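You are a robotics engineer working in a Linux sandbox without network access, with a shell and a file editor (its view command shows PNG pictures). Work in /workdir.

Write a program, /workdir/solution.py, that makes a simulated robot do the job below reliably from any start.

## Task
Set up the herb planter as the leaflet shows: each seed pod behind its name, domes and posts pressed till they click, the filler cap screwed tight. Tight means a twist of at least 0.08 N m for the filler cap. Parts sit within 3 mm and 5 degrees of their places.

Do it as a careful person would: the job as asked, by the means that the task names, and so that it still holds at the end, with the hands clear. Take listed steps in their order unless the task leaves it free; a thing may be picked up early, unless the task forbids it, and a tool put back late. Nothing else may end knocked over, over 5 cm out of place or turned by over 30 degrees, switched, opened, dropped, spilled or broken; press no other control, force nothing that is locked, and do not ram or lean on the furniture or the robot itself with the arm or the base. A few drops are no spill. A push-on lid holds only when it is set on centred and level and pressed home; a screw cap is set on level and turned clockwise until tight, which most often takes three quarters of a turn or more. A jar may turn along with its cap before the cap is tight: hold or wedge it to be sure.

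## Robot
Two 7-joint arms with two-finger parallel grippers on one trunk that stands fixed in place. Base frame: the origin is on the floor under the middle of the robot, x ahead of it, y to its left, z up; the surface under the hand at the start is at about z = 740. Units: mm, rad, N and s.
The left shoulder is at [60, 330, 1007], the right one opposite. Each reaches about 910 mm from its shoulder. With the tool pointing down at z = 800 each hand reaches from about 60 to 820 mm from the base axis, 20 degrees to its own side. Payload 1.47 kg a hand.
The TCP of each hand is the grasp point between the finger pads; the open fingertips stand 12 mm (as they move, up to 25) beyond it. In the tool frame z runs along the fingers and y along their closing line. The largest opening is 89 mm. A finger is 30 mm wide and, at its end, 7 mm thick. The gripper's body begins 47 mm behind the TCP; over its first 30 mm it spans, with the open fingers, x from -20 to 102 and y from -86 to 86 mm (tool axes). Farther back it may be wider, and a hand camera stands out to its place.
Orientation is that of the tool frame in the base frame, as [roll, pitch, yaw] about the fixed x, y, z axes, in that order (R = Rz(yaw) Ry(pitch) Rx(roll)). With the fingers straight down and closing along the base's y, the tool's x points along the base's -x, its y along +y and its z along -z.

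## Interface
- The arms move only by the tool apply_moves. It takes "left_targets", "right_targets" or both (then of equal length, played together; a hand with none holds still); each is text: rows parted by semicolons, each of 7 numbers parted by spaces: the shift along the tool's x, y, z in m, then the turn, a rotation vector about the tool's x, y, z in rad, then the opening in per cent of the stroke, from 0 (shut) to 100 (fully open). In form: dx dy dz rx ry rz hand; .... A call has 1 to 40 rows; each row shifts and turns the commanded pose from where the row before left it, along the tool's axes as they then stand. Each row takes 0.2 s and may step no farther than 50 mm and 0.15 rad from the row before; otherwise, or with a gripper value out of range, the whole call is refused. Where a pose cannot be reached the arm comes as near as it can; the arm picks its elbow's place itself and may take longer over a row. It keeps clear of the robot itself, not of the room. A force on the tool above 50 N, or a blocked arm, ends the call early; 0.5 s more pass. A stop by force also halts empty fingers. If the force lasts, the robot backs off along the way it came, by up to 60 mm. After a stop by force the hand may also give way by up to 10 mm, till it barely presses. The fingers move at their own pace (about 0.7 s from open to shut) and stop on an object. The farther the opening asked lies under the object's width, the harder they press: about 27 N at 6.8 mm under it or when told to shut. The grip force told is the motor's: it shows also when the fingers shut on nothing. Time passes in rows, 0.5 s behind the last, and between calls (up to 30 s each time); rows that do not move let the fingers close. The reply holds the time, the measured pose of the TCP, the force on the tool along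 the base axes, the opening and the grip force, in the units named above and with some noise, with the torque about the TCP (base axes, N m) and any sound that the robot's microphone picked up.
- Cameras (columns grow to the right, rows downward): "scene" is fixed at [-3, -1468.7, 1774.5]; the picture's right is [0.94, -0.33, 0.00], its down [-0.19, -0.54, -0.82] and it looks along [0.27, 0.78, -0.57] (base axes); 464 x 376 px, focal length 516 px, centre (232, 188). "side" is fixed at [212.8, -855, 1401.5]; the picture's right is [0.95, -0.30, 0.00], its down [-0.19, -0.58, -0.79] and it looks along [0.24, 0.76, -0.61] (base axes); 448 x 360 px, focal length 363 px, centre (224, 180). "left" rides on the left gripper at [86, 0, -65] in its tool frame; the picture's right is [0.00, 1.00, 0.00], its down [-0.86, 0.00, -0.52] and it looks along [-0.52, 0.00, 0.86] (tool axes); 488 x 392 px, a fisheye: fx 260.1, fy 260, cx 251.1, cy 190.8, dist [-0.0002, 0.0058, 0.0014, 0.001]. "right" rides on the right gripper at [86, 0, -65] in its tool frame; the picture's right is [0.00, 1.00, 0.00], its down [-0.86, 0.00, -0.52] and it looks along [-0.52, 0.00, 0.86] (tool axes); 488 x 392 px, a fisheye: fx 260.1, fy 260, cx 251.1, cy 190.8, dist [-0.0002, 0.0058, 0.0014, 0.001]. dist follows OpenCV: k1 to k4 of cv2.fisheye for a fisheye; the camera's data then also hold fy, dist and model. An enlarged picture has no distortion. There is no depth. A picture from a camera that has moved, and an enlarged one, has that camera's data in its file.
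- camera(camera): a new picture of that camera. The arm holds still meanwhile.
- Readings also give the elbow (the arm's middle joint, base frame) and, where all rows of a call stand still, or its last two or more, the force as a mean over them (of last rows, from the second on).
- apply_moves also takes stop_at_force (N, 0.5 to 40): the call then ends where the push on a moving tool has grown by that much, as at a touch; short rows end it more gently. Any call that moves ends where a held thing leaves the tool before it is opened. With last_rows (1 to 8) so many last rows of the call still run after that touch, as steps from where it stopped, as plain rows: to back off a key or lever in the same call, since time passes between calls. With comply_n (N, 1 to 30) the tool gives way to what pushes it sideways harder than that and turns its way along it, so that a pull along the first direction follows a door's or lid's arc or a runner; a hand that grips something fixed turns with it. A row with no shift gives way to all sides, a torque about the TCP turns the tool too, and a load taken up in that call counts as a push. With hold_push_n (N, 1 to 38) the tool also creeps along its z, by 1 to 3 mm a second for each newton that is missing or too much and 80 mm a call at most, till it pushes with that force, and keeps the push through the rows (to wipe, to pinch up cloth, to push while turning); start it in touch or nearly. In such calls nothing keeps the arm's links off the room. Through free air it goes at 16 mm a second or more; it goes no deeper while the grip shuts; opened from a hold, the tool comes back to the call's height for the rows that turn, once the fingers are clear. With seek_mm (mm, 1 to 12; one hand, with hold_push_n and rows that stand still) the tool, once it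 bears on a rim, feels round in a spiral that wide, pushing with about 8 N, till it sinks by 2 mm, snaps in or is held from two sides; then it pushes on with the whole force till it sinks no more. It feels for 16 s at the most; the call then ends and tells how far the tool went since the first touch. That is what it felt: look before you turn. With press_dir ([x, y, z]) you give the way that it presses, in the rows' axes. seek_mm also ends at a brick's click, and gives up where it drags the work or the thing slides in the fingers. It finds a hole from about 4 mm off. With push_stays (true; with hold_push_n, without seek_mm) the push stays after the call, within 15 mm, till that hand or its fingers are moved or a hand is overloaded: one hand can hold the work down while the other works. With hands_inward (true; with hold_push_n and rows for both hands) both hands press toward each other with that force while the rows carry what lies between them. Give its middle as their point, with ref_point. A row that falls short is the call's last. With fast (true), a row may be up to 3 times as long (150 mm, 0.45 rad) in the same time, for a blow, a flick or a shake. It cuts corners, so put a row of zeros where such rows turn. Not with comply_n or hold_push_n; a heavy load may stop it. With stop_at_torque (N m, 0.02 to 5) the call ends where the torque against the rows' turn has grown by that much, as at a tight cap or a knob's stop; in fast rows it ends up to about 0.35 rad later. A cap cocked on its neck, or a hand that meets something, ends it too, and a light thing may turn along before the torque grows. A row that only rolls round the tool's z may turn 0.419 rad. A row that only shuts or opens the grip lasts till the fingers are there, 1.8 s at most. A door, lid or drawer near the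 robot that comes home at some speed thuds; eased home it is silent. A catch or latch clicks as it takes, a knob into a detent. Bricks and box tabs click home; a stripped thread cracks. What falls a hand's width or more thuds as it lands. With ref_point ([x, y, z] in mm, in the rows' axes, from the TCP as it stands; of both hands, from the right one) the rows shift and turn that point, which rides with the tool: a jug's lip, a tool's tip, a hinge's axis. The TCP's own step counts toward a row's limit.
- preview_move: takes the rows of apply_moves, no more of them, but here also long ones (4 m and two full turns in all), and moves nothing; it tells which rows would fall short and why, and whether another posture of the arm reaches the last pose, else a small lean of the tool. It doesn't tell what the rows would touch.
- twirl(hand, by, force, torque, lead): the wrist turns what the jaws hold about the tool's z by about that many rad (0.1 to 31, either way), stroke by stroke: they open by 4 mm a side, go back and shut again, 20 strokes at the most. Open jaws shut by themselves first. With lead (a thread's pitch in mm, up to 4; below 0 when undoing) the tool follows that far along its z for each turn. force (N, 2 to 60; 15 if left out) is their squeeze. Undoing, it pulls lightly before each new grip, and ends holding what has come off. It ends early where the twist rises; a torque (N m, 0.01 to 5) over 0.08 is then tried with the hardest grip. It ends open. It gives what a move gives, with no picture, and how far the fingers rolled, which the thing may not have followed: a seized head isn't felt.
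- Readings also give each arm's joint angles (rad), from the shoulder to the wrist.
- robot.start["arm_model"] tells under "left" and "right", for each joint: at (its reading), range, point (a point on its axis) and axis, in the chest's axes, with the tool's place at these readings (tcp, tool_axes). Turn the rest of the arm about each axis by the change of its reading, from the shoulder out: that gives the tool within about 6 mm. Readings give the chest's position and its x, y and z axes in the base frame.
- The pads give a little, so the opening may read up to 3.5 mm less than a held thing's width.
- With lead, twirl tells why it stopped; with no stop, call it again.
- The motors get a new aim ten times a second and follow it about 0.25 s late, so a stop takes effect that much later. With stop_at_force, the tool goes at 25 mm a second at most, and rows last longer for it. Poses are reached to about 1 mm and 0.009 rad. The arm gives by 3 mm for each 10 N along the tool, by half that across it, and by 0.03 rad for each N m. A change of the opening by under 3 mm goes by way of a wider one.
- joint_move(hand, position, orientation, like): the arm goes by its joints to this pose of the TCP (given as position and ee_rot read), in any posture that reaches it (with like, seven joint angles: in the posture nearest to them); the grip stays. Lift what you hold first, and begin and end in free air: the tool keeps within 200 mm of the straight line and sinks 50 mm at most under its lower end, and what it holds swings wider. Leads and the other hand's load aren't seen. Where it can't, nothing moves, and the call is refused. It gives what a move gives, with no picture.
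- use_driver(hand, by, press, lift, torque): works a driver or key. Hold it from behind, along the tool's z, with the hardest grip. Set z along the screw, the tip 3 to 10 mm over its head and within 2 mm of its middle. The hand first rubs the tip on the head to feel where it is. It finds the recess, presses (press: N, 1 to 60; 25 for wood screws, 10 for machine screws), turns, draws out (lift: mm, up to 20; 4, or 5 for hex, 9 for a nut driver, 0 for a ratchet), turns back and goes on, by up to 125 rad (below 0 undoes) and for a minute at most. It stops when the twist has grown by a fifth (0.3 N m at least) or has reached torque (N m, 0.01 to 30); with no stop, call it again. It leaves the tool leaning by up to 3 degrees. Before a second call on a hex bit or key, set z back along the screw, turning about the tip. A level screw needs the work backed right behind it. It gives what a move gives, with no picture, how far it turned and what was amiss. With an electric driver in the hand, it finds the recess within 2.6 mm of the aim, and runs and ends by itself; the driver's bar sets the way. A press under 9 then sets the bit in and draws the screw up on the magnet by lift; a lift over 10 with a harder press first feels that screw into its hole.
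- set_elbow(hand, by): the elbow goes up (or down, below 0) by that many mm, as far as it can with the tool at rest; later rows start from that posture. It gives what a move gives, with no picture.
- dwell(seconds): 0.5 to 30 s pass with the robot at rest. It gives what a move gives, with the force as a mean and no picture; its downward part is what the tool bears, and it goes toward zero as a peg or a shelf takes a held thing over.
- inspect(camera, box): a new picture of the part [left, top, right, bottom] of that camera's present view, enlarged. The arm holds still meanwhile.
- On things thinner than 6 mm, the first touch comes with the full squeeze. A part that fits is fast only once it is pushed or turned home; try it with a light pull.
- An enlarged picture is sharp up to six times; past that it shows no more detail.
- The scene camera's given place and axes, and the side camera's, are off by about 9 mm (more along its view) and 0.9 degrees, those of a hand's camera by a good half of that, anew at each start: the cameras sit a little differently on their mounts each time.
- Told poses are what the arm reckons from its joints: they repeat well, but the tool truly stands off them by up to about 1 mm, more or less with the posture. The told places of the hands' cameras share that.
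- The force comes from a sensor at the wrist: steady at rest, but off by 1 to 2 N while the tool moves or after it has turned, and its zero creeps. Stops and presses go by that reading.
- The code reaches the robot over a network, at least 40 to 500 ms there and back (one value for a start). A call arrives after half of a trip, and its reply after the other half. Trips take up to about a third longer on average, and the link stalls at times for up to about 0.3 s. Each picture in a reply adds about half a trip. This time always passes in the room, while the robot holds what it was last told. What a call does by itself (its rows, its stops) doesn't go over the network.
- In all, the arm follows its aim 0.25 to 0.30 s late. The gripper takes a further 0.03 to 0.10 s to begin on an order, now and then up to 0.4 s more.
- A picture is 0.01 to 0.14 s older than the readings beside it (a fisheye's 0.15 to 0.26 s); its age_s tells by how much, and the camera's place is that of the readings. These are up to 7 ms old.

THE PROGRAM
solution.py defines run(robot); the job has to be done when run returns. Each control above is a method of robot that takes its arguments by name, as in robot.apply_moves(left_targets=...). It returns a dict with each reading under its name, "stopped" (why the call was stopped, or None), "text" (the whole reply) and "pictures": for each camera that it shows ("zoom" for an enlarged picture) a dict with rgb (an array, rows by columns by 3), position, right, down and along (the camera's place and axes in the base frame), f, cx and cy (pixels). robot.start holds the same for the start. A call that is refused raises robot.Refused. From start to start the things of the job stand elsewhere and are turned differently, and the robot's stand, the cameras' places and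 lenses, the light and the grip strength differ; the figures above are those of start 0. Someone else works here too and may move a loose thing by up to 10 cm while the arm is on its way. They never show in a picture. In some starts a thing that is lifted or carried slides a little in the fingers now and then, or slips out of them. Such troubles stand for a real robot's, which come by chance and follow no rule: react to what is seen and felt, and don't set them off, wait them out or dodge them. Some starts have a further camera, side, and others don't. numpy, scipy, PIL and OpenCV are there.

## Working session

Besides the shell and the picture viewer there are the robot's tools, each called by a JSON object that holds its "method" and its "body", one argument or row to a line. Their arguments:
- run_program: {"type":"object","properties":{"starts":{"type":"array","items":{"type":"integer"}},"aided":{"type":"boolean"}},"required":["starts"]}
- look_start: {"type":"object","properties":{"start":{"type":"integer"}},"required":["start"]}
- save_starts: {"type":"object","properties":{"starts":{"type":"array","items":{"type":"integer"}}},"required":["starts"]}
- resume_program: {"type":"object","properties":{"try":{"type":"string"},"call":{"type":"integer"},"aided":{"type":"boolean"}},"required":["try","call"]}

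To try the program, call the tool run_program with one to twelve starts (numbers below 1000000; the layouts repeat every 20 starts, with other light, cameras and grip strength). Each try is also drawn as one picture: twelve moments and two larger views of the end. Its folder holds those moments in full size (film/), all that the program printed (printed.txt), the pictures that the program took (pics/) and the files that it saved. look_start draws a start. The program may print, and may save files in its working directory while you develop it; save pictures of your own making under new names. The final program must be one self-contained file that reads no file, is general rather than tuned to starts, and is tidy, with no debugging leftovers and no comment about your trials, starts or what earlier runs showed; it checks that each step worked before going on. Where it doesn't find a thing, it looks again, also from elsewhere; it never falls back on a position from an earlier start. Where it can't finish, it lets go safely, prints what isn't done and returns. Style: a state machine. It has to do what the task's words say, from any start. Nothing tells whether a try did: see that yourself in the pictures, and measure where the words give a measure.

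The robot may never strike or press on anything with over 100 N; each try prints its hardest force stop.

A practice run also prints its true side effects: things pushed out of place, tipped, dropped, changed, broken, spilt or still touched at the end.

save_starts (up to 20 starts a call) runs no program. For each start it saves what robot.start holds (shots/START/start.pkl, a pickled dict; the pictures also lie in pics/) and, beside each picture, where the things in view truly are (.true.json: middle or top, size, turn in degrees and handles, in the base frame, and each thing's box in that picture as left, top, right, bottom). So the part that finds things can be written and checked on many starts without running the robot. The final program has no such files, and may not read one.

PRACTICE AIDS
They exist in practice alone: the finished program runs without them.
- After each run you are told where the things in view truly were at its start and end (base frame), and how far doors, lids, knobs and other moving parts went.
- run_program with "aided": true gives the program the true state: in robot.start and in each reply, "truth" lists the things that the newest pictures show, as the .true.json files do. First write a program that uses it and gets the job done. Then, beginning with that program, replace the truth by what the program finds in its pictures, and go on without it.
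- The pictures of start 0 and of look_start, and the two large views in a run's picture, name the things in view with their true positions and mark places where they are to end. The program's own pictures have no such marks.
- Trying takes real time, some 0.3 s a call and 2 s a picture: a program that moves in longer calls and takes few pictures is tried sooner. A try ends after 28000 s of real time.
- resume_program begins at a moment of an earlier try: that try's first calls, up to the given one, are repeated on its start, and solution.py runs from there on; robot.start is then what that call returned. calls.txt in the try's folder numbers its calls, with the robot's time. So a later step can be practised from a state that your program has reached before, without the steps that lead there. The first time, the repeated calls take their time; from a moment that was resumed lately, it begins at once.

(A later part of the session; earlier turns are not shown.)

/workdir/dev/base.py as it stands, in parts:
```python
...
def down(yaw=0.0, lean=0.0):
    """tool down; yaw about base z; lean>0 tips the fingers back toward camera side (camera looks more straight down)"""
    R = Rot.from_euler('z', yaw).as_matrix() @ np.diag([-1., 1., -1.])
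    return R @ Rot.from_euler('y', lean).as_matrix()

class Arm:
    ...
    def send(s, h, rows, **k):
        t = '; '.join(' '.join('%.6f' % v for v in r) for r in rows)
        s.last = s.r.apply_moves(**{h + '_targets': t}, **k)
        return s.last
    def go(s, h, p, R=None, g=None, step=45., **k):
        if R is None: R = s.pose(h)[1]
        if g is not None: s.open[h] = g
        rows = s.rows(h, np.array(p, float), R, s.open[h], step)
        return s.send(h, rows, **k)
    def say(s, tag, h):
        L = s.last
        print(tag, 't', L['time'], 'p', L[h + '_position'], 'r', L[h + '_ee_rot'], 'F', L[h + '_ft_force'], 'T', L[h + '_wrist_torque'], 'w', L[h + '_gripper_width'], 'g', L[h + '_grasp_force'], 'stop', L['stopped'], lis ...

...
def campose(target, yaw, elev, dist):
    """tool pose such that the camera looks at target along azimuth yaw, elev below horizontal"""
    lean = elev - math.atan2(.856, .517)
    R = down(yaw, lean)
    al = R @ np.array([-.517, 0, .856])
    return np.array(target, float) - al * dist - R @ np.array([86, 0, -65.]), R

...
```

View /workdir/dev/v.png

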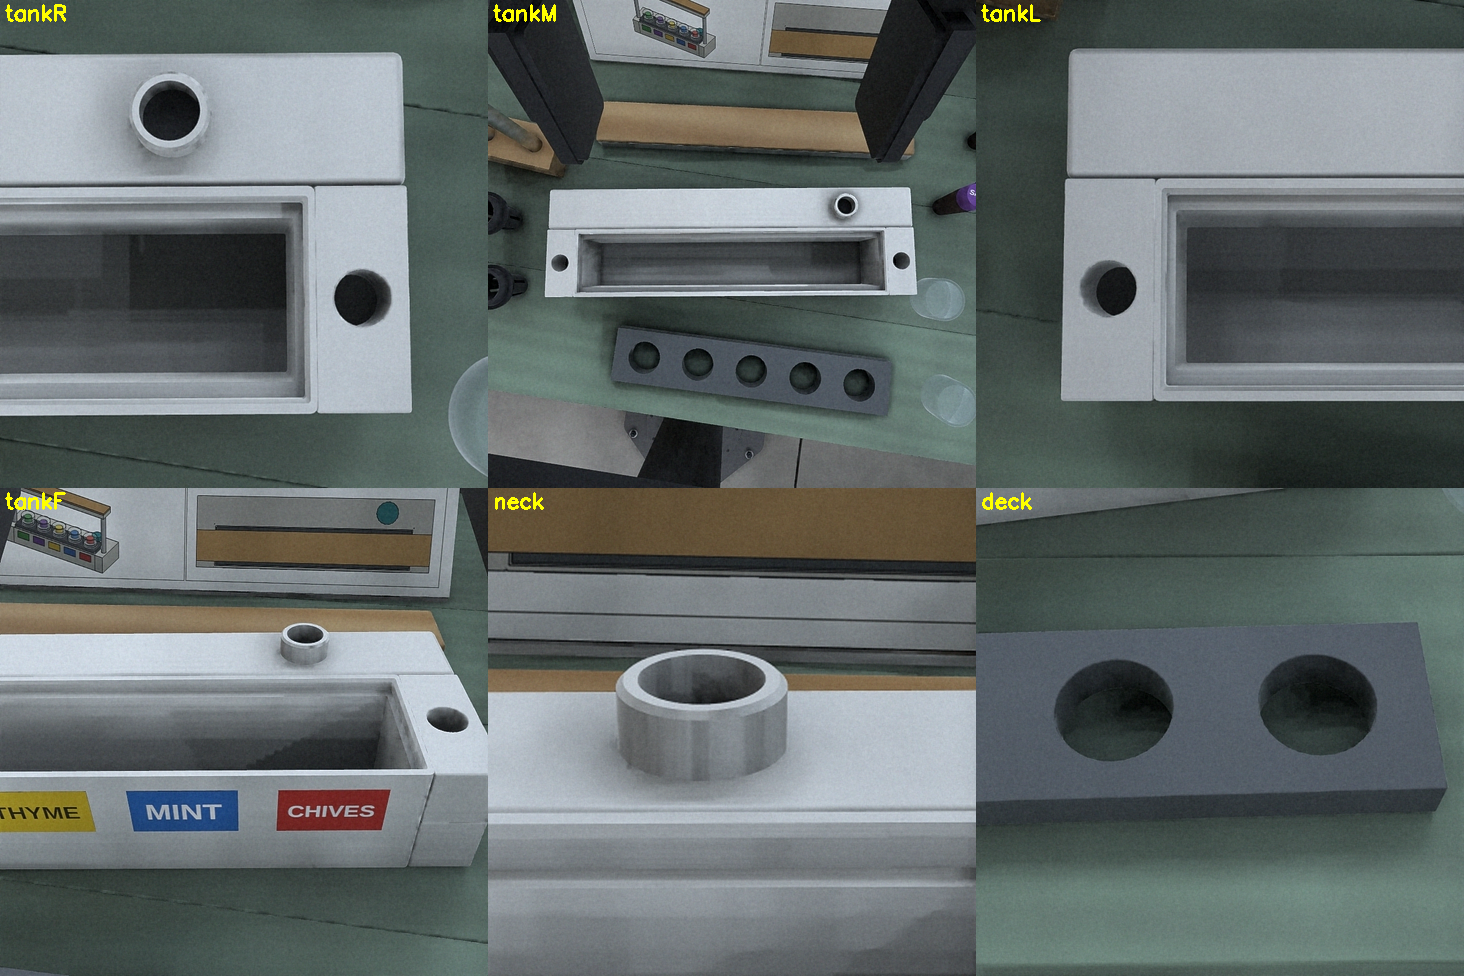

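View /workdir/dev/v2.png

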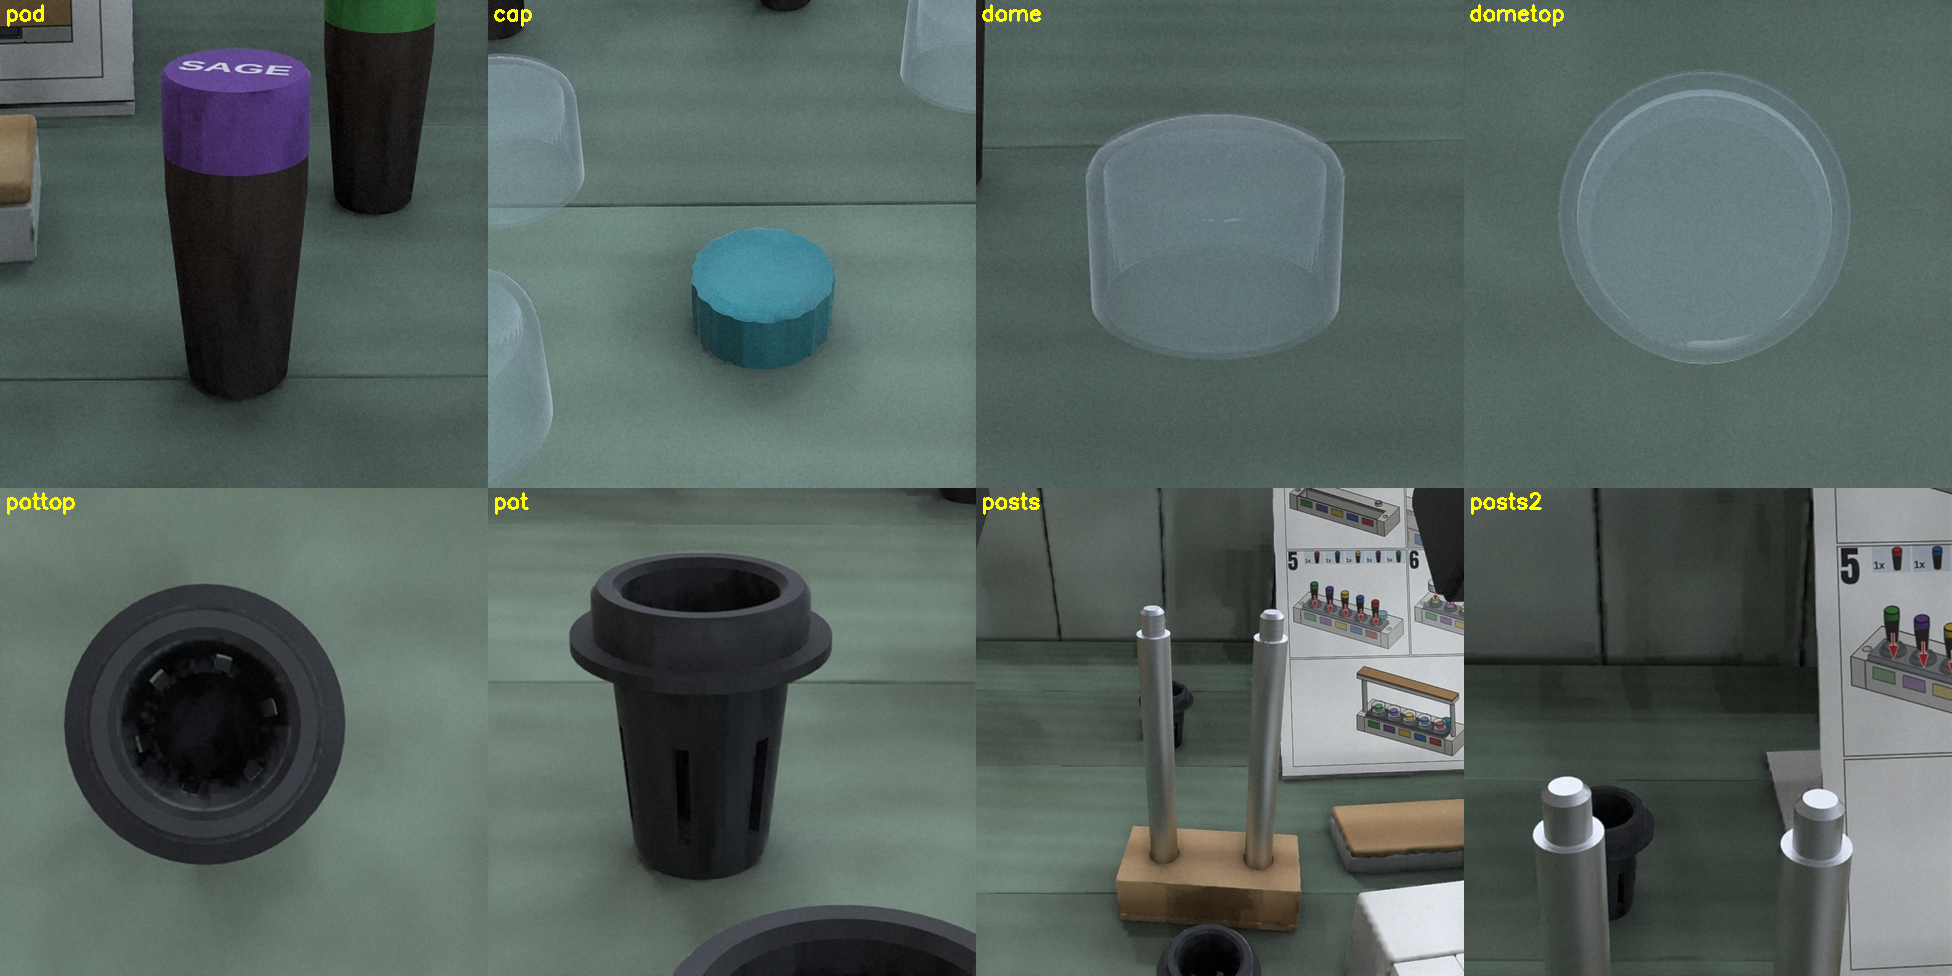

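```bash
cd /workdir; cat dev/base.py > solution.py; cat >> solution.py <<'E'

def run(robot):
    a = Arm(robot); out = []
    def snap(h, tag, box=None):
        r = robot.camera(camera=h) if box is None else robot.inspect(camera=h, box=box)
        c = r['pictures'][h if box is None else 'zoom']
        out.append(dict(tag=tag, hand=h, cam=c, last={k: v for k, v in a.last.items() if k != 'pictures'}))
    a.go('left', [300, 500, 1100], down())
    a.go('right', [420, -300, 1050], down(-1.0))
    for i in range(3):
        a.send('right', [[0, 0, 0, 0, 0, 0, 100]]); a.say('zero', 'right')
    for i in range(4):
        a.send('right', [[0, 0, 0.0003, 0, 0, 0, 100]]); a.say('0.3', 'right')
    print(robot.preview_move(right_targets='0 0 0 0 0 1.0 100; 0.2 0 0 0 0 0 100'))
    print(robot.preview_move(right_targets='0 0 0 0 0 -2.0 100; -0.6 0 0 0 0 0 100'))
    T = [476, -35, 790]
    for yaw, el, d in [(0, 85, 350), (0, 55, 330), (-50, 70, 300), (-90, 85, 380), (-90, 55, 330), (-135, 70, 330), (-180, 85, 330), (-180, 60, 300), (-225, 75, 330), (-270, 85, 330), (-270, 55, 330), (-180, 70, 330), (-90, 70, 330)]:
        p, R = campose(T, math.radians(yaw), math.radians(el), d)
        a.go('right', p, R); a.send('right', [[0, 0, 0, 0, 0, 0, 100]] * 2); a.say((yaw, el, np.round(p, 1)), 'right'); print(a.last['right_joint angles'], a.last['right_elbow'])
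        snap('right', 'cal')
    snap('right', 'calz', [130, 70, 370, 310])
    a.go('right', [400, -450, 1000], down(-1.57))
    # tip extension
    a.go('right', [260, -480, 800], down(-1.57))
    for g in (100, 80, 65, 50, 35, 20, 0):
        a.send('right', [[0, 0, 0, 0, 0, 0, g]] * 3); a.open['right'] = g
        a.go('right', [260, -480, 772]); 
        a.go('right', [260, -480, 745], step=1, stop_at_force=3); a.say(('touch', g), 'right')
        if g == 100: print(a.last['text'])
        a.go('right', [260, -480, 800])
    a.go('right', [350, -450, 1050], down(-1.57), g=100)
    for yaw, el, d in [(0, 85, 350), (0, 55, 330), (50, 70, 300), (90, 85, 380), (90, 55, 330), (135, 70, 330), (180, 85, 330), (180, 60, 300), (225, 75, 330), (270, 85, 330), (180, 70, 330), (90, 70, 330)]:
        p, R = campose(T, math.radians(yaw), math.radians(el), d)
        p[2] = max(p[2], 985)
        a.go('left', p, R); a.send('left', [[0, 0, 0, 0, 0, 0, 100]] * 2); a.say((yaw, el, np.round(p, 1)), 'left'); print(a.last['left_joint angles'], a.last['left_elbow'])
        snap('left', 'cal')
    pickle.dump(out, open('cal.pkl', 'wb'))
E
```

```text
(no output)
```

{"method": "run_program", "body": {
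  "starts": [0]
}}

```text
start 0: the program ran to its end; ended at 180 s after 118 calls; force stops 0; side effects: none; picture: runs/005_start0/film.png
truly, at the start (base frame, mm): planter tank middle [476.0, -35.0, 775.0], turned -81.0 degrees; planting deck middle [340.0, -79.0, 748.0], turned -89.0 degrees; net pot middle [347.0, 351.0, 767.0], turned -176.0 degrees; basil seed pod middle [646.0, -313.0, 772.0], turned -74.0 degrees; net pot middle [473.0, 366.0, 767.0], turned -14.0 degrees; sage seed pod middle [559.0, -279.0, 772.0], turned -101.0 degrees; net pot middle [392.0, 207.0, 767.0], turned 179.0 degrees; thyme seed pod middle [580.0, -422.0, 772.0], turned -99.0 degrees; net pot middle [739.0, 267.0, 767.0], turned 35.0 degrees; mint seed pod middle [518.0, -364.0, 772.0], turned -112.0 degrees; net pot middle [468.0, 228.0, 767.0], turned -25.0 degrees; chives seed pod middle [538.0, -468.0, 772.0], turned -92.0 degrees; lamp bar middle [616.0, -44.0, 750.0], turned -84.0 degrees; grow dome middle [341.0, -300.0, 755.0], turned -100.0 degrees; grow dome middle [337.0, -383.0, 755.0], turned -96.0 degrees; grow dome middle [482.0, -527.0, 755.0], turned -74.0 degrees
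truly, at the end (base frame, mm): planter tank middle [476.0, -35.0, 775.0], turned -81.0 degrees; planting deck middle [340.0, -79.0, 748.0], turned -89.0 degrees; net pot middle [347.0, 351.0, 767.0], turned -176.0 degrees; basil seed pod middle [646.0, -313.0, 772.0], turned -74.0 degrees; net pot middle [473.0, 366.0, 767.0], turned -14.0 degrees; sage seed pod middle [559.0, -279.0, 772.0], turned -101.0 degrees; net pot middle [392.0, 207.0, 767.0], turned 179.0 degrees; thyme seed pod middle [580.0, -422.0, 772.0], turned -99.0 degrees; net pot middle [739.0, 267.0, 767.0], turned 35.0 degrees; mint seed pod middle [518.0, -364.0, 772.0], turned -112.0 degrees; net pot middle [468.0, 228.0, 767.0], turned -25.0 degrees; chives seed pod middle [538.0, -468.0, 772.0], turned -92.0 degrees; lamp bar middle [616.0, -44.0, 750.0], turned -84.0 degrees; grow dome middle [341.0, -300.0, 755.0], turned -100.0 degrees; grow dome middle [337.0, -383.0, 755.0], turned -96.0 degrees; grow dome middle [482.0, -527.0, 755.0], turned -74.0 degrees
 []
[2.323, 0.538, -1.698, 1.93, 0.525, 1.272, -2.674] [-0.9, 188.8, 1262.0]
(50, 70, array([456.2, -58.6, 991.5])) t 140.9 p [456.5, -58.3, 991.8] r [-3.14, -0.193, -2.267] F [-0.9, 0.9, -0.5] T [-0.14, -0.12, 0.03] w 88.8 g 0.2 stop None []
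[1.681, 0.675, -1.361, 1.588, 0.843, 1.508, -2.021] [89.9, 134.0, 1229.1]
(90, 85, array([ 476. ,  -19.5, 1072.3])) t 144.6 p [475.8, -20.7, 1072.5] r [-3.136, -0.457, -1.576] F [-1.4, 2.4, -0.5] T [-0.35, -0.19, 0.07] w 88.8 g 0.1 stop None []
[1.915, 0.553, -1.714, 1.775, 1.011, 1.428, -1.515] [59.0, 173.0, 1260.0]
(90, 55, array([ 476. , -134.1, 1001.3])) t 148.2 p [476.3, -134.0, 1001.5] r [3.136, 0.072, -1.571] F [-1.5, 1.3, -1.2] T [-0.18, -0.19, -0.04] w 88.8 g 0.1 stop None []
[1.452, 0.969, -1.323, 1.019, 0.873, 1.731, -1.108] [140.0, 89.0, 1162.1]
(135, 70, array([ 505. ,  -64. , 1019.7])) t 152.1 p [504.7, -63.5, 1019.6] r [-3.138, -0.197, -0.785] F [-2.0, 2.2, -1.4] T [-0.35, -0.3, -0.03] w 88.8 g 0.0 stop None []
[1.759, 0.888, -1.6, 1.573, 1.0, 1.429, -0.623] [69.1, 98.1, 1193.2]
(180, 85, array([ 456.2,  -35. , 1022.5])) t 156.6 p [455.8, -34.8, 1021.2] r [3.141, -0.456, 0.0] F [-2.2, 2.9, -0.9] T [-0.4, -0.32, -0.22] w 88.8 g 0.1 stop None []
[2.149, 1.211, -1.895, 1.95, 1.065, 1.265, 0.11] [-45.0, 78.0, 1126.1]
(180, 60, array([541.3, -35. , 985. ])) t 161.5 p [541.8, -34.1, 985.7] r [3.138, -0.019, 0.002] F [-2.4, 1.9, -1.8] T [-0.29, -0.35, -0.02] w 88.8 g 0.1 stop None []
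[1.477, 1.014, -1.527, 1.332, 1.019, 1.642, 0.133] [136.1, 86.1, 1160.0]
(225, 75, array([ 490.7,  -20.3, 1022.4])) t 165.4 p [490.1, -21.0, 1023.2] r [3.141, -0.283, 0.782] F [-2.3, 2.0, -1.3] T [-0.26, -0.35, -0.13] w 88.8 g 0.0 stop None []
[1.772, 1.169, -1.819, 1.518, 0.942, 1.646, 0.897] [57.2, 61.1, 1134.0]
(270, 85, array([ 476. ,  -54.8, 1022.5])) t 169.1 p [475.8, -54.3, 1021.7] r [3.142, -0.456, 1.565] F [-1.7, 2.0, -0.9] T [-0.2, -0.19, -0.09] w 88.8 g 0.0 stop None []
[1.386, 1.203, -1.726, 0.831, 0.923, 2.105, 1.855] [161.0, 74.0, 1120.3]
(180, 70, array([ 517. ,  -35. , 1019.7])) t 174.2 p [516.9, -34.7, 1019.7] r [-3.138, -0.19, 0.007] F [-2.6, 2.2, -1.2] T [-0.33, -0.39, -0.08] w 88.8 g 0.1 stop None []
[1.735, 1.018, -1.695, 1.545, 0.988, 1.501, 0.126] [70.9, 78.8, 1167.0]
(90, 70, array([ 476. ,  -76. , 1019.7])) t 179.1 p [476.0, -76.3, 1020.1] r [-3.134, -0.194, -1.575] F [-1.9, 1.9, -0.6] T [-0.3, -0.27, 0.04] w 88.8 g 0.0 stop None []
[1.733, 0.717, -1.452, 1.559, 0.901, 1.447, -1.332] [80.0, 127.1, 1224.1]
```

```bash
cd /workdir; cut -c1-330 runs/005_start0/printed.txt | head -70 | sed 's/ stop None \[\]//'
```

```text
zero t 6.7 p [419.7, -299.8, 1050.9] r [3.14, -0.004, 2.143] F [0.2, 0.2, 0.8] T [-0.01, 0.03, -0.01] w 88.8 g 0.1
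zero t 7.7 p [419.7, -299.8, 1050.9] r [3.14, -0.004, 2.143] F [0.2, 0.0, 0.8] T [0.01, 0.02, -0.01] w 88.8 g 0.0
zero t 8.8 p [419.7, -299.8, 1050.9] r [3.14, -0.004, 2.143] F [0.1, 0.1, 0.7] T [0.0, 0.01, -0.01] w 88.8 g 0.1
0.3 t 9.8 p [419.7, -299.8, 1050.9] r [3.14, -0.004, 2.143] F [0.1, 0.1, 0.8] T [0.01, 0.01, -0.01] w 88.8 g 0.1
0.3 t 10.8 p [419.9, -300.0, 1049.7] r [3.14, -0.004, 2.143] F [0.1, 0.3, 0.8] T [-0.02, 0.0, 0.0] w 88.8 g 0.0
0.3 t 11.9 p [419.9, -300.0, 1049.8] r [3.14, -0.004, 2.143] F [0.2, 0.3, 0.9] T [-0.02, 0.02, 0.0] w 88.8 g 0.1
0.3 t 12.9 p [419.9, -300.0, 1049.8] r [3.14, -0.004, 2.143] F [0.1, 0.2, 0.7] T [0.01, 0.01, 0.0] w 88.8 g 0.1
{'stopped': None, 'text': 'every row is in reach', 'every row is in reach': '', 'pictures': {}}
{'stopped': None, 'text': 'right hand would fall short: row 2 (row 2: joint 7 at its end (1 is at the shoulder); short by 304.0 mm and 0.0 rad; no clear posture reaches the last pose from here)', 'right hand would fall short': 'row 2 (row 2: joint 7 at its end (1 is at the shoulder); short by 304.0 mm and 0.0 rad; no clear postu
(0, 85, array([ 494.1,  -35. , 1042.4])) t 17.2 p [494.3, -35.0, 1040.6] r [-3.135, -0.453, 3.141] F [-0.4, 0.5, -0.3] T [-0.09, -0.03, 0.03] w 88.8 g 0.0
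[0.618, 0.585, -0.218, 1.019, 0.312, 1.96, -2.674] [233.2, -221.1, 1223.1]
(0, 55, array([ 376.9,  -35. , 1001.3])) t 20.5 p [376.3, -34.8, 1001.7] r [-3.14, 0.066, 3.141] F [0.2, 0.1, 0.3] T [-0.01, 0.03, -0.01] w 88.8 g 0.0
[0.894, -0.182, -0.112, 2.145, -0.073, 1.131, -2.33] [64.0, -335.0, 1305.0]
(-50, 70, array([456.2, -11.4, 991.5])) t 24.4 p [456.7, -11.4, 992.0] r [-3.141, -0.195, 2.269] F [0.0, 0.5, 0.6] T [-0.07, -0.03, -0.01] w 88.8 g 0.0
[0.775, 0.129, -0.192, 1.822, 0.232, 1.225, -1.768] [130.1, -275.1, 1291.0]
(-90, 85, array([ 476. ,  -50.5, 1072.3])) t 28.1 p [475.8, -51.2, 1071.7] r [-3.14, -0.461, 1.571] F [-0.3, 0.9, 0.7] T [-0.12, -0.06, -0.03] w 88.8 g 0.1
[0.682, -0.099, -0.251, 1.946, 0.436, 1.129, -1.297] [85.0, -327.1, 1303.9]
(-90, 55, array([ 476. ,   64.1, 1001.3])) t 31.8 p [476.0, 64.0, 1000.7] r [3.14, 0.068, 1.571] F [0.5, 0.2, 1.2] T [0.02, 0.06, -0.02] w 88.8 g 0.0
[0.944, 0.386, -0.213, 1.44, 0.03, 1.368, -0.833] [162.0, -209.1, 1258.9]
(-135, 70, array([ 505. ,   -6. , 1019.7])) t 35.5 p [505.5, -5.9, 1020.1] r [-3.14, -0.196, 0.78] F [0.5, 0.5, 1.2] T [-0.03, 0.07, -0.02] w 88.8 g 0.1
[0.915, 0.105, -0.312, 1.824, 0.079, 1.028, -0.208] [121.9, -275.9, 1293.0]
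(-180, 85, array([ 456.2,  -35. , 1022.5])) t 39.3 p [456.3, -35.3, 1023.0] r [3.137, -0.459, 0.005] F [0.6, 0.6, 1.2] T [-0.01, 0.11, -0.06] w 88.8 g 0.1
[0.915, -0.185, -0.157, 2.199, -0.466, 0.836, 1.016] [65.1, -337.1, 1305.0]
(-180, 60, array([541.3, -35. , 983.1])) t 42.8 p [541.5, -34.5, 982.7] r [3.138, -0.017, 0.004] F [0.6, 0.2, 1.7] T [0.03, 0.06, -0.02] w 88.8 g 0.1
[0.834, 0.316, -0.33, 1.614, 0.096, 1.215, 0.485] [164.8, -239.1, 1270.0]
(-225, 75, array([ 490.7,  -49.7, 1022.4])) t 46.7 p [490.4, -50.1, 1022.8] r [-3.139, -0.281, -0.789] F [0.6, 0.3, 1.6] T [0.07, 0.1, -0.04] w 88.8 g 0.1
[1.042, 0.094, -0.365, 1.805, -0.262, 1.229, 1.555] [114.9, -273.9, 1293.8]
(-270, 85, array([ 476. ,  -15.2, 1022.5])) t 50.4 p [475.7, -15.1, 1022.3] r [3.14, -0.452, -1.571] F [0.7, 0.2, 1.0] T [0.11, 0.06, -0.07] w 88.8 g 0.0
[1.08, 0.454, -0.389, 1.319, -0.173, 1.696, 2.278] [158.9, -186.9, 1249.0]
(-270, 55, array([ 476. , -134.1, 1001.3])) t 55.3 p [476.4, -134.7, 1001.1] r [3.14, 0.066, -1.569] F [0.4, 0.4, 1.1] T [-0.02, 0.04, -0.01] w 88.8 g 0.1
[0.911, -0.082, -0.485, 2.032, 0.024, 1.157, 1.986] [93.1, -328.2, 1302.9]
(-180, 70, array([ 517. ,  -35. , 1019.7])) t 60.2 p [517.2, -34.4, 1020.6] r [3.141, -0.19, -0.003] F [0.5, 0.3, 1.4] T [0.01, 0.08, -0.03] w 88.8 g 0.0
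[0.937, 0.108, -0.339, 1.812, -0.082, 1.073, 0.639] [122.1, -275.0, 1293.2]
(-90, 70, array([ 476. ,    6. , 1019.7])) t 65.1 p [475.6, 6.0, 1018.9] r [3.133, -0.199, 1.569] F [0.2, 0.3, 1.1] T [-0.03, 0.0, -0.01] w 88.8 g 0.1
[0.833, 0.096, -0.225, 1.817, 0.199, 1.117, -1.035] [122.0, -279.0, 1294.0]
('touch', 100) t 80.5 p [260.9, -480.5, 751.9] r [3.138, 0.002, 1.576] F [-0.1, -0.7, 1.7] T [0.01, -0.08, -0.03] w 88.8 g 0.1 stop stopped in row 23 (right hand): the force on the tool changed by as much as was asked; the commanded pose now lies on the row's line, as far along as the tool got []
time: 80.5
left_position: [300.6, 499.7, 1100.3]
left_ee_rot: [3.14, 0.0, 3.14]
left_ft_force: [0.1, 0.1, -0.2]
left_wrist_torque: [-0.02, 0.02, -0.01]
left_gripper_width: 88.8
left_grasp_force: 0.1
left_joint angles: [0.932, -1.176, -0.702, 2.122, -0.709, 1.983, -2.857]
left_elbow: [-65.0, 555.0, 1157.1]
right_position: [260.9, -480.5, 751.9]
right_ee_rot: [3.138, 0.002, 1.576]
right_ft_force: [-0.1, -0.7, 1.7]
right_wrist_torque: [0.01, -0.08, -0.03]
right_gripper_width: 88.8
right_grasp_force: 0.1
right_joint angles: [0.227, -0.276, -1.089, 2.983, -0.721, 0.372, -1.737]
right_elbow: [15.9, -388.0, 1296.1]
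right joints allow a turn about the tool's z of: [5.236, -1.571]
chest position: [0.1, -0.0, 1007.0]
chest axes: [[1.0, 0.0, 0.0], [0.0, 1.0, 0.0], [0.0, 0.0, 1.0]]
stopped in row 23 (right hand): the force on the tool changed by as much as was asked; the commanded pose now lies on the row's line, as far along as the tool got
('touch', 80) t 88.5 p [260.4, -479.7, 758.3] r [3.14, 0.001, 1.576] F [-0.2, -0.4, 0.7] T [0.03, -0.02, -0.01] w 70.7 g 0.0 stop stopped in row 16 (right hand): the force on the tool changed by as much as was asked; the commanded pose now lies on the row's line, as far along as the tool got []
('touch', 65) t 95.8 p [260.7, -480.5, 761.3] r [3.14, 0.002, 1.576] F [-0.1, -0.4, 0.6] T [0.03, 0.0, 0.0] w 58.1 g 0.0 stop stopped in row 14 (right hand): the force on the tool changed by as much as was asked; the commanded pose now lies on the row's line, as far along as the tool got []
('touch', 50) t 102.7 p [261.0, -479.6, 763.5] r [3.138, 0.002, 1.576] F [-0.3, 0.1, 0.7] T [-0.01, -0.03, -0.01] w 44.0 g 0.0 stop stopped in row 11 (right hand): the force on the tool changed by as much as was asked; the commanded pose now lies on the row's line, as far along as the tool got []
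('touch', 35) t 109.1 p [260.2, -480.0, 764.9] r [3.138, 0.002, 1.576] F [-0.1, -0.2, 1.2] T [-0.02, 0.01, 0.0] w 30.7 g 0.1 stop stopped in row 9 (right hand): the force on the tool changed by as much as was asked; the commanded pose now lies on the row's line, as far along as the tool got []
('touch', 20) t 115.2 p [260.2, -480.2, 765.3] r [3.14, 0.002, 1.574] F [0.1, 0.0, 0.3] T [-0.04, 0.01, 0.01] w 18.1 g 0.1 stop stopped in row 8 (right hand): the force on the tool changed by as much as was asked; the commanded pose now lies on the row's line, as far along as the tool got []
('touch', 0) t 123.4 p [259.9, -480.5, 756.6] r [3.14, 0.002, 1.574] F [-0.4, 0.1, 0.7] T [0.02, -0.04, 0.0] w 0.0 g 21.5 stop stopped in row 18 (right hand): the force on the tool changed by as much as was asked; the commanded pose now lies on the row's line, as far along as the tool got []
(0, 85, array([ 494.1,  -35. , 1042.4])) t 133.2 p [493.4, -34.5, 1042.3] r [3.141, -0.455, 3.138] F [0.3, 0.6, 0.2] T [-0.1, 0.02, 0.02] w 88.8 g 0.0
[0.709, 0.995, -0.742, 0.368, 0.883, 2.26, -2.571] [285.9, 183.1, 1134.1]
(0, 55, array([ 376.9,  -35. , 1001.3])) t 136.9 p [377.3, -35.3, 1001.5] r [-3.14, 0.061, -3.138] F [-0.4, 0.2, 0.0] T [-0.03, -0.05, -0.02] w 88.8 g 0.2
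[2.323, 0.538, -1.698, 1.93, 0.525, 1.272, -2.674] [-0.9, 188.8, 1262.0]
(50, 70, array([456.2, -58.6, 991.5])) t 140.9 p [456.5, -58.3, 991.8] r [-3.14, -0.193, -2.267] F [-0.9, 0.9, -0.5] T [-0.14, -0.12, 0.03] w 88.8 g 0.2
[1.681, 0.675, -1.361, 1.588, 0.843, 1.508, -2.021] [89.9, 134.0, 1229.1]
(90, 85, array([ 476. ,  -19.5, 1072.3])) t 144.6 p [475.8, -20.7, 1072.5] r [-3.136, -0.457, -1.576] F [-1.4, 2.4, -0.5] T [-0.35, -0.19, 0.07] w 88.8 g 0.1
```

View /workdir/runs/005_start0/film.png

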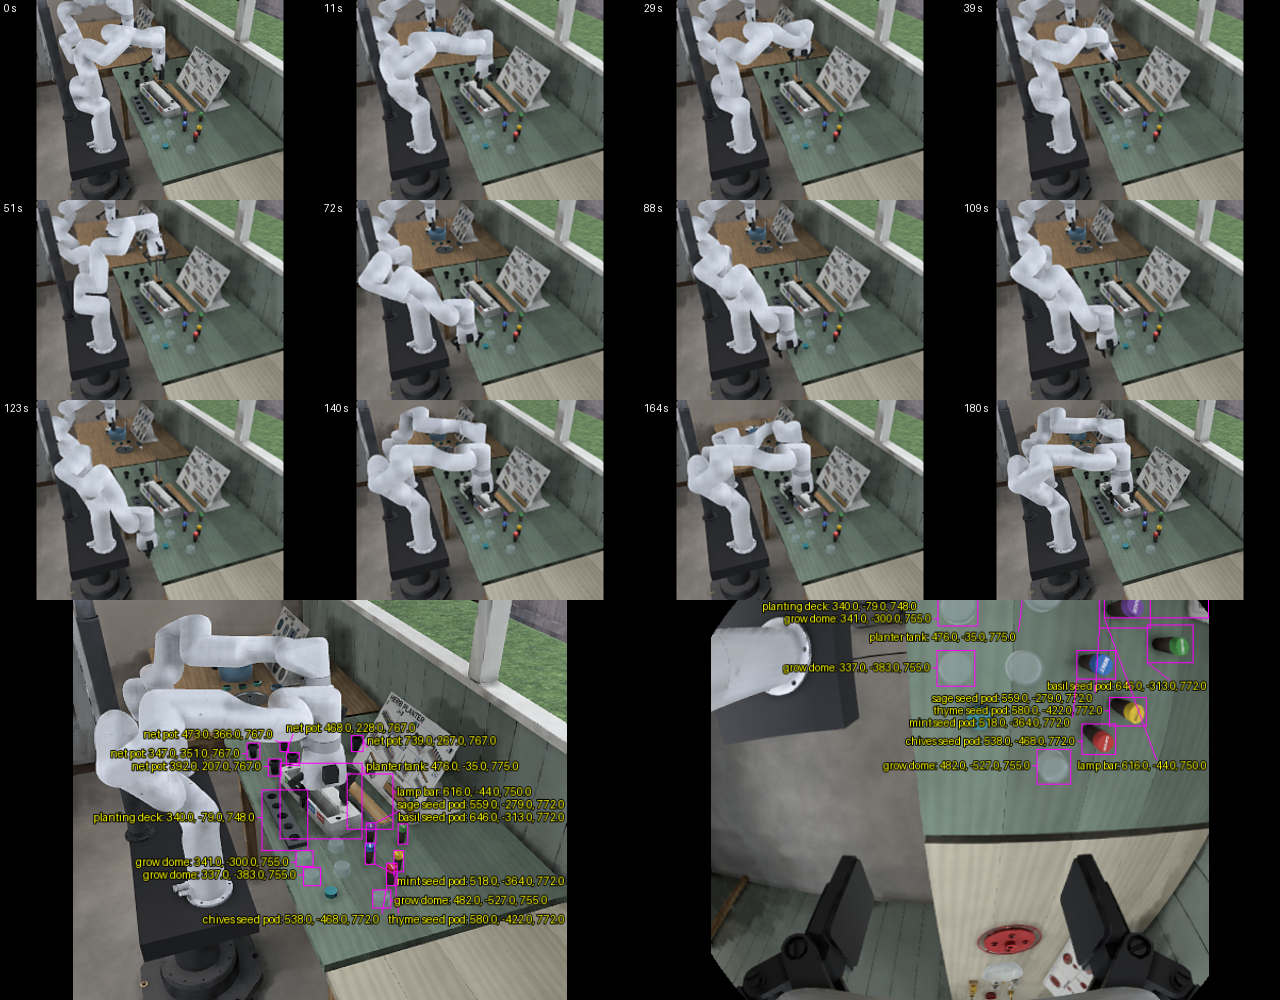

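```bash
cd /workdir; cat > dev/geo0.py <<'E'
import math, pickle, sys
import numpy as np, cv2
from scipy.spatial.transform import Rotation as Rot
from scipy.optimize import least_squares

class View:
    def __init__(s, pic, hand):
        s.hand = hand; s.pic = pic
        s.img = pic['rgb'].astype(np.float32)
        s.p0 = np.array(pic['position'], float)
        A = np.array([pic['right'], pic['down'], pic['along']], float).T
        U, _, Vt = np.linalg.svd(A); s.R0 = U @ Vt
        s.fish = pic.get('model') == 'fisheye'
        s.set(np.zeros(6))
    def set(s, d):
        s.p = s.p0 + s.R0 @ d[:3]; s.R = s.R0 @ Rot.from_rotvec(d[3:6]).as_matrix()
    def proj(s, P):
        c = s.pic; q = (np.asarray(P, float) - s.p) @ s.R
        x, y, z = q[..., 0], q[..., 1], q[..., 2]
        if s.fish:
            r = np.hypot(x, y) + 1e-9; th = np.arctan2(r, z); k = c['dist']; t2 = th * th
            m = th * (1 + t2 * (k[0] + t2 * (k[1] + t2 * (k[2] + t2 * k[3])))) / r
            return np.stack([c['cx'] + c['f'] * m * x, c['cy'] + c['fy'] * m * y], -1) - OFF
        return np.stack([c['cx'] + c['f'] * x / z, c['cy'] + c['f'] * y / z], -1) - OFF
    def ray(s, uv):
        c = s.pic; uv = np.asarray(uv, float) + OFF
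        x = (uv[..., 0] - c['cx']) / c['f']; y = (uv[..., 1] - c['cy']) / c.get('fy', c['f'])
        if s.fish:
            td = np.hypot(x, y) + 1e-9; th = td.copy(); k = c['dist']
            for _ in range(5):
                t2 = th * th; th = td / (1 + t2 * (k[0] + t2 * (k[1] + t2 * (k[2] + t2 * k[3]))))
            d = np.stack([np.sin(th) * x / td, np.sin(th) * y / td, np.cos(th)], -1)
        else: d = np.stack([x, y, np.ones_like(x)], -1)
        return d @ s.R.T
    def hit(s, uv, z):
        d = s.ray(uv); return s.p + d * ((z - s.p[2]) / d[..., 2])[..., None]
    def ortho(s, org, ex, ey, w, h, res):
        g = np.array(org) + np.arange(w)[None, :, None] * res * np.array(ex) + np.arange(h)[:, None, None] * res * np.array(ey)
        uv = s.proj(g).astype(np.float32)
        return cv2.remap(s.pic['rgb'], uv[..., 0], uv[..., 1], cv2.INTER_CUBIC)
OFF = 0.5
def seg(a, b, n):
    a, b = np.array(a, float), np.array(b, float); t = np.linspace(.04, .96, n)[:, None]
    return a + t * (b - a), np.tile((b - a) / np.linalg.norm(b - a), (n, 1))
def circ(c, r, n, a0=0, a1=2 * np.pi):
    t = np.linspace(a0, a1, n, endpoint=False)
    return np.array(c, float) + r * np.stack([np.cos(t), np.sin(t), 0 * t], -1), np.stack([-np.sin(t), np.cos(t), 0 * t], -1)
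def measure(v, P, T, rng, pol):
    u = v.proj(P); t = v.proj(P + T * .5) - u; t /= np.linalg.norm(t, axis=1)[:, None] + 1e-9
    n = np.stack([-t[:, 1], t[:, 0]], -1)
    s = np.arange(-rng - 1, rng + 1.01, .5)
    g = u[:, None, None] + s[None, :, None, None] * n[:, None, None] + np.array([-1, 0, 1])[None, None, :, None] * t[:, None, None]
    g = g.astype(np.float32).reshape(len(u), -1, 2)
    pr = cv2.remap(v.img, g[..., 0], g[..., 1], cv2.INTER_CUBIC).reshape(len(u), len(s), 3, 3).mean((2, 3))
    d = (pr[:, 4:] - pr[:, :-4]) * pol[:, None]
    i = np.clip(d.argmax(1), 1, d.shape[1] - 2); r = np.arange(len(u))
    a, b, c = d[r, i - 1], d[r, i], d[r, i + 1]
    o = s[2:-2][i] + .5 * np.clip(.5 * (a - c) / np.minimum(a - 2 * b + c, -1e-6), -1, 1)
    H, W = v.img.shape[:2]
    ok = (b > 12) & (b >= a) & (b >= c) & (u[:, 0] > 8) & (u[:, 0] < W - 8) & (u[:, 1] > 8) & (u[:, 1] < H - 8)
    return u + o[:, None] * n, n, ok
E
cat > dev/tankfit.py <<'E'
from geo0 import *
import geo0
D=pickle.load(open('../runs/005_start0/cal.pkl','rb'))
for d in D[::3]:
    h=d['hand'];R=Rot.from_euler('xyz',d['last'][h+'_ee_rot']).as_matrix();c=d['cam']
    print(h,np.round(R.T@(c['position']-d['last'][h+'_position']),1),np.round(R.T@c['along'],4),np.round(R.T@c['right'],4))
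V=[View(d['cam'],d['hand']) for d in D]
L=pickle.load(open('../runs/004_start0/looks.pkl','rb'))
V+=[View(L[k],'right') for k in ('tankR','tankM','tankL','tankF')]
names='x y psi z L W pa pb pr na nb nr nh'.split()
x0=np.array([476,-35,math.radians(9),799,186,55,-20,172,8.5,35,-118,9,11]+[0]*12,float)
def model(x,v):
    X,Y,psi,z,L,W,pa,pb,pr,na,nb,nr,nh=x[:13]
    R=Rot.from_euler('z',psi).as_matrix(); o=np.array([X,Y,z]); c=R.T@(v.p-o)
    C=[];pol=[]
    for a,b,nrm,n in (((W,-L,0),(W,L,0),(1,0,0),40),((W,L,0),(-W,L,0),(0,1,0),20),((-W,L,0),(-W,-L,0),(-1,0,0),40),((-W,-L,0),(W,-L,0),(0,-1,0),20)):
        if np.dot(v.c0-a,nrm)<-5: C.append(seg(a,b,n)); pol+=[-1]*n
    for s in(-1,1):
        ang=math.atan2(v.c0[1]-s*172,v.c0[0]+20)
        C.append(circ((pa,s*pb,0),pr,20,ang-1.5,ang+1.5)); pol+=[1]*20
    ang=math.atan2(v.c0[1]+118,v.c0[0]-35)
    C.append(circ((na,nb,nh),nr,20,ang-1.5,ang+1.5)); pol+=[1]*20
    return np.vstack([k[0] for k in C])@R.T+o,np.vstack([k[1] for k in C])@R.T,np.array(pol)
for v in V: v.c0=Rot.from_euler('z',-x0[2]).apply(v.p-[476,-35,799])
def setc(x):
    for v in V:
        d=x[13:19] if v.hand=='right' else x[19:25]
        v.set(np.r_[d[:3],d[3:]/100])
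x=x0.copy()
for rng in (8,5,3,2,2):
    setc(x); M=[]
    for v in V:
        P,T,pol=model(x,v); M.append(measure(v,P,T,int(rng*(1 if v.fish else 2.5)),pol))
    def res(x,split=False):
        setc(x);o=[]
        for v,(q,n,ok) in zip(V,M):
            P,T,_=model(x,v); o.append((((v.proj(P)-q)*n).sum(1)*np.linalg.norm(P-v.p,axis=1)/v.pic['f'])[ok])
        return o if split else np.concatenate(o)
    r=least_squares(res,x,loss='soft_l1' if rng>3 else 'cauchy',f_scale=.5); x=r.x
    print(rng,np.median(abs(r.fun)))
print(dict(zip(names,np.round(x[:13],2).tolist())),math.degrees(x[2]));print(np.round(x[13:],2))
for i,(v,o) in enumerate(zip(V,res(x,True))):
    q,n,ok=M[i]
    def r1(y):
        xx=x.copy();xx[:4]+=y;P,T,_=model(xx,v);return (((v.proj(P)-q)*n).sum(1)*np.linalg.norm(P-v.p,axis=1)/v.pic['f'])[ok]
    rr=least_squares(r1,np.zeros(4),loss='cauchy',f_scale=.3)
    print(i,v.hand,len(o),round(np.median(abs(o)),2),np.round(rr.x*[1,1,172,1],2),round(np.median(abs(rr.fun)),2))
pickle.dump(x,open('x_tank.pkl','wb'))
E
cd dev; python3 tankfit.py
```

```text
right [ 86.4   0.1 -63.9] [-5.177e-01 -6.000e-04  8.556e-01] [0.0014 1.     0.0015]
right [ 86.5  -0.3 -63.8] [-5.177e-01  1.000e-04  8.555e-01] [5.e-04 1.e+00 0.e+00]
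right [ 85.7  -0.6 -64.2] [-0.5166  0.0017  0.8563] [ 2.3e-03  1.0e+00 -6.0e-04]
right [ 86.    0.5 -64.2] [-5.158e-01  2.000e-04  8.567e-01] [1.1e-03 1.0e+00 5.0e-04]
right [ 86.4  -0.5 -64.1] [-0.5187  0.0012  0.8551] [ 2.e-03  1.e+00 -3.e-04]
left [ 86.2   1.2 -65.3] [-5.181e-01 -7.000e-04  8.554e-01] [0.0014 1.     0.0016]
left [ 85.1  -0.4 -65.1] [-5.163e-01 -2.000e-04  8.564e-01] [0.0019 1.     0.0013]
left [ 86.4  -0.3 -64.8] [-5.172e-01  3.000e-04  8.558e-01] [-0.0011  1.     -0.001 ]
left [ 86.8  -1.2 -65.6] [-0.5156  0.001   0.8568] [ 7.e-04  1.e+00 -8.e-04]Traceback (most recent call last):
  File "/workdir/dev/tankfit.py", line 39, in <module>
    r=least_squares(res,x,loss='soft_l1' if rng>3 else 'cauchy',f_scale=.5); x=r.x
    return func(*args, **kwargs)
    result = trf(vector_fun.fun, vector_fun.jac, x0, f0, J0, lb, ub, ftol, xtol,
                 gtol, max_nfev, x_scale, loss_function, tr_solver,
                 tr_options.copy(), verbose, callback=callback_wrapped)
    return trf_no_bounds(
        fun, jac, x0, f0, J0, ftol, xtol, gtol, max_nfev, x_scale,
        loss_function, tr_solver, tr_options, verbose, callback=callback)
    f_new = fun(x_new)
    self._update_fun()
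    ~~~~~~~~~~~~~~~~^^
    self.f = self.fun_wrapped(xp_copy(self.x))
             ~~~~~~~~~~~~~~~~^^^^^^^^^^^^^^^^^
    return np.atleast_1d(self.fun(x))
                         ~~~~~~~~^^^
    return self.f(x, *self.args, **self.kwargs)
           ~~~~~~^^^^^^^^^^^^^^^^^^^^^^^^^^^^^^
  File "/workdir/dev/tankfit.py", line 37, in res
    P,T,_=model(x,v); o.append((((v.proj(P)-q)*n).sum(1)*np.linalg.norm(P-v.p,axis=1)/v.pic['f'])[ok])
                                  ~~~~~~~~~^~
ValueError: operands could not be broadcast together with shapes (140,2) (180,2) 
```

```bash
cd /workdir/dev; sed -i 's/if np.dot(v.c0-a,nrm)<-5:/if np.dot(v.c0-np.array(nrm)*[55,186,0],nrm)<-5:/; s/^for d in D\[::3\]:/for d in D[:0]:/' tankfit.py; python3 tankfit.py
```

```text
8 0.47442023406891154
5 0.39025125425910057
3 0.3444634614440537
2 0.33795099851297405
2 0.3395641579540238
{'x': 474.76, 'y': -35.42, 'psi': 0.16, 'z': 799.79, 'L': 185.57, 'W': 54.86, 'pa': -20.66, 'pb': 171.7, 'pr': 8.08, 'na': 34.27, 'nb': -114.68, 'nr': 8.48, 'nh': 10.78} 8.905473658660275
[ 0.5  -1.8   0.28  0.39 -0.16  0.6  -1.92  0.7  -5.13  0.5  -0.74 -0.18]
0 right 180 0.27 [-0.07 -0.51  0.03  0.04] 0.14
1 right 140 0.47 [-1.11 -0.09  0.5   0.38] 0.25
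2 right 138 0.31 [-0.33 -0.18  0.08 -0.09] 0.14
3 right 180 0.21 [-0.22 -0.02  0.14  0.06] 0.13
4 right 160 0.19 [ 0.01  0.08 -0.05  0.45] 0.13
5 right 136 0.34 [-0.39 -0.16  0.04  0.11] 0.1
6 right 178 0.16 [ 0.1  -0.13 -0.03 -0.04] 0.14
7 right 140 0.3 [-0.34 -0.18 -0.1   0.1 ] 0.12
8 right 179 0.23 [ 0.02 -0.4  -0.12  0.19] 0.15
9 right 180 0.19 [-0.13 -0.16 -0.07 -0.13] 0.11
10 right 160 0.42 [-0.38 -0.17  0.05 -0.73] 0.11
11 right 140 0.31 [-0.06 -0.53 -0.11 -0.03] 0.15
12 right 180 0.35 [-0.28 -0.34  0.02  0.27] 0.1
13 right 136 0.12 [-0.03 -0.01  0.14  0.36] 0.05
14 left 180 0.64 [ 0.34  1.14 -0.04  1.54] 0.17
15 left 117 0.71 [-0.19  1.53  0.38  0.44] 0.25
16 left 121 0.49 [ 0.34  0.81  0.39 -0.21] 0.17
17 left 180 0.34 [ 0.32  0.07 -0.11  0.94] 0.18
18 left 160 0.2 [-0.03  0.86  0.06 -0.25] 0.17
19 left 138 0.29 [ 0.3   0.42 -0.31  0.26] 0.18
20 left 177 1.03 [ 1.11  1.16 -0.02  1.14] 0.14
21 left 140 0.34 [ 0.64 -0.21 -0.55  0.48] 0.13
22 left 133 1.03 [1.28 1.25 0.21 0.82] 0.13
23 left 180 1.19 [1.13 1.43 0.13 1.41] 0.14
24 left 140 0.43 [ 1.02  0.55 -0.21  1.13] 0.14
25 left 180 0.39 [-0.11  0.67 -0.15  0.18] 0.13
26 right 85 0.3 [-0.01 -0.17  0.25 -1.67] 0.22
27 right 180 0.22 [ 0.13 -0.07  0.1  -0.56] 0.12
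28 right 65 0.21 [ 0.38  0.21  0.03 -1.13] 0.11
29 right 77 0.73 [-0.13 -0.14  1.01 -1.15] 0.12
```

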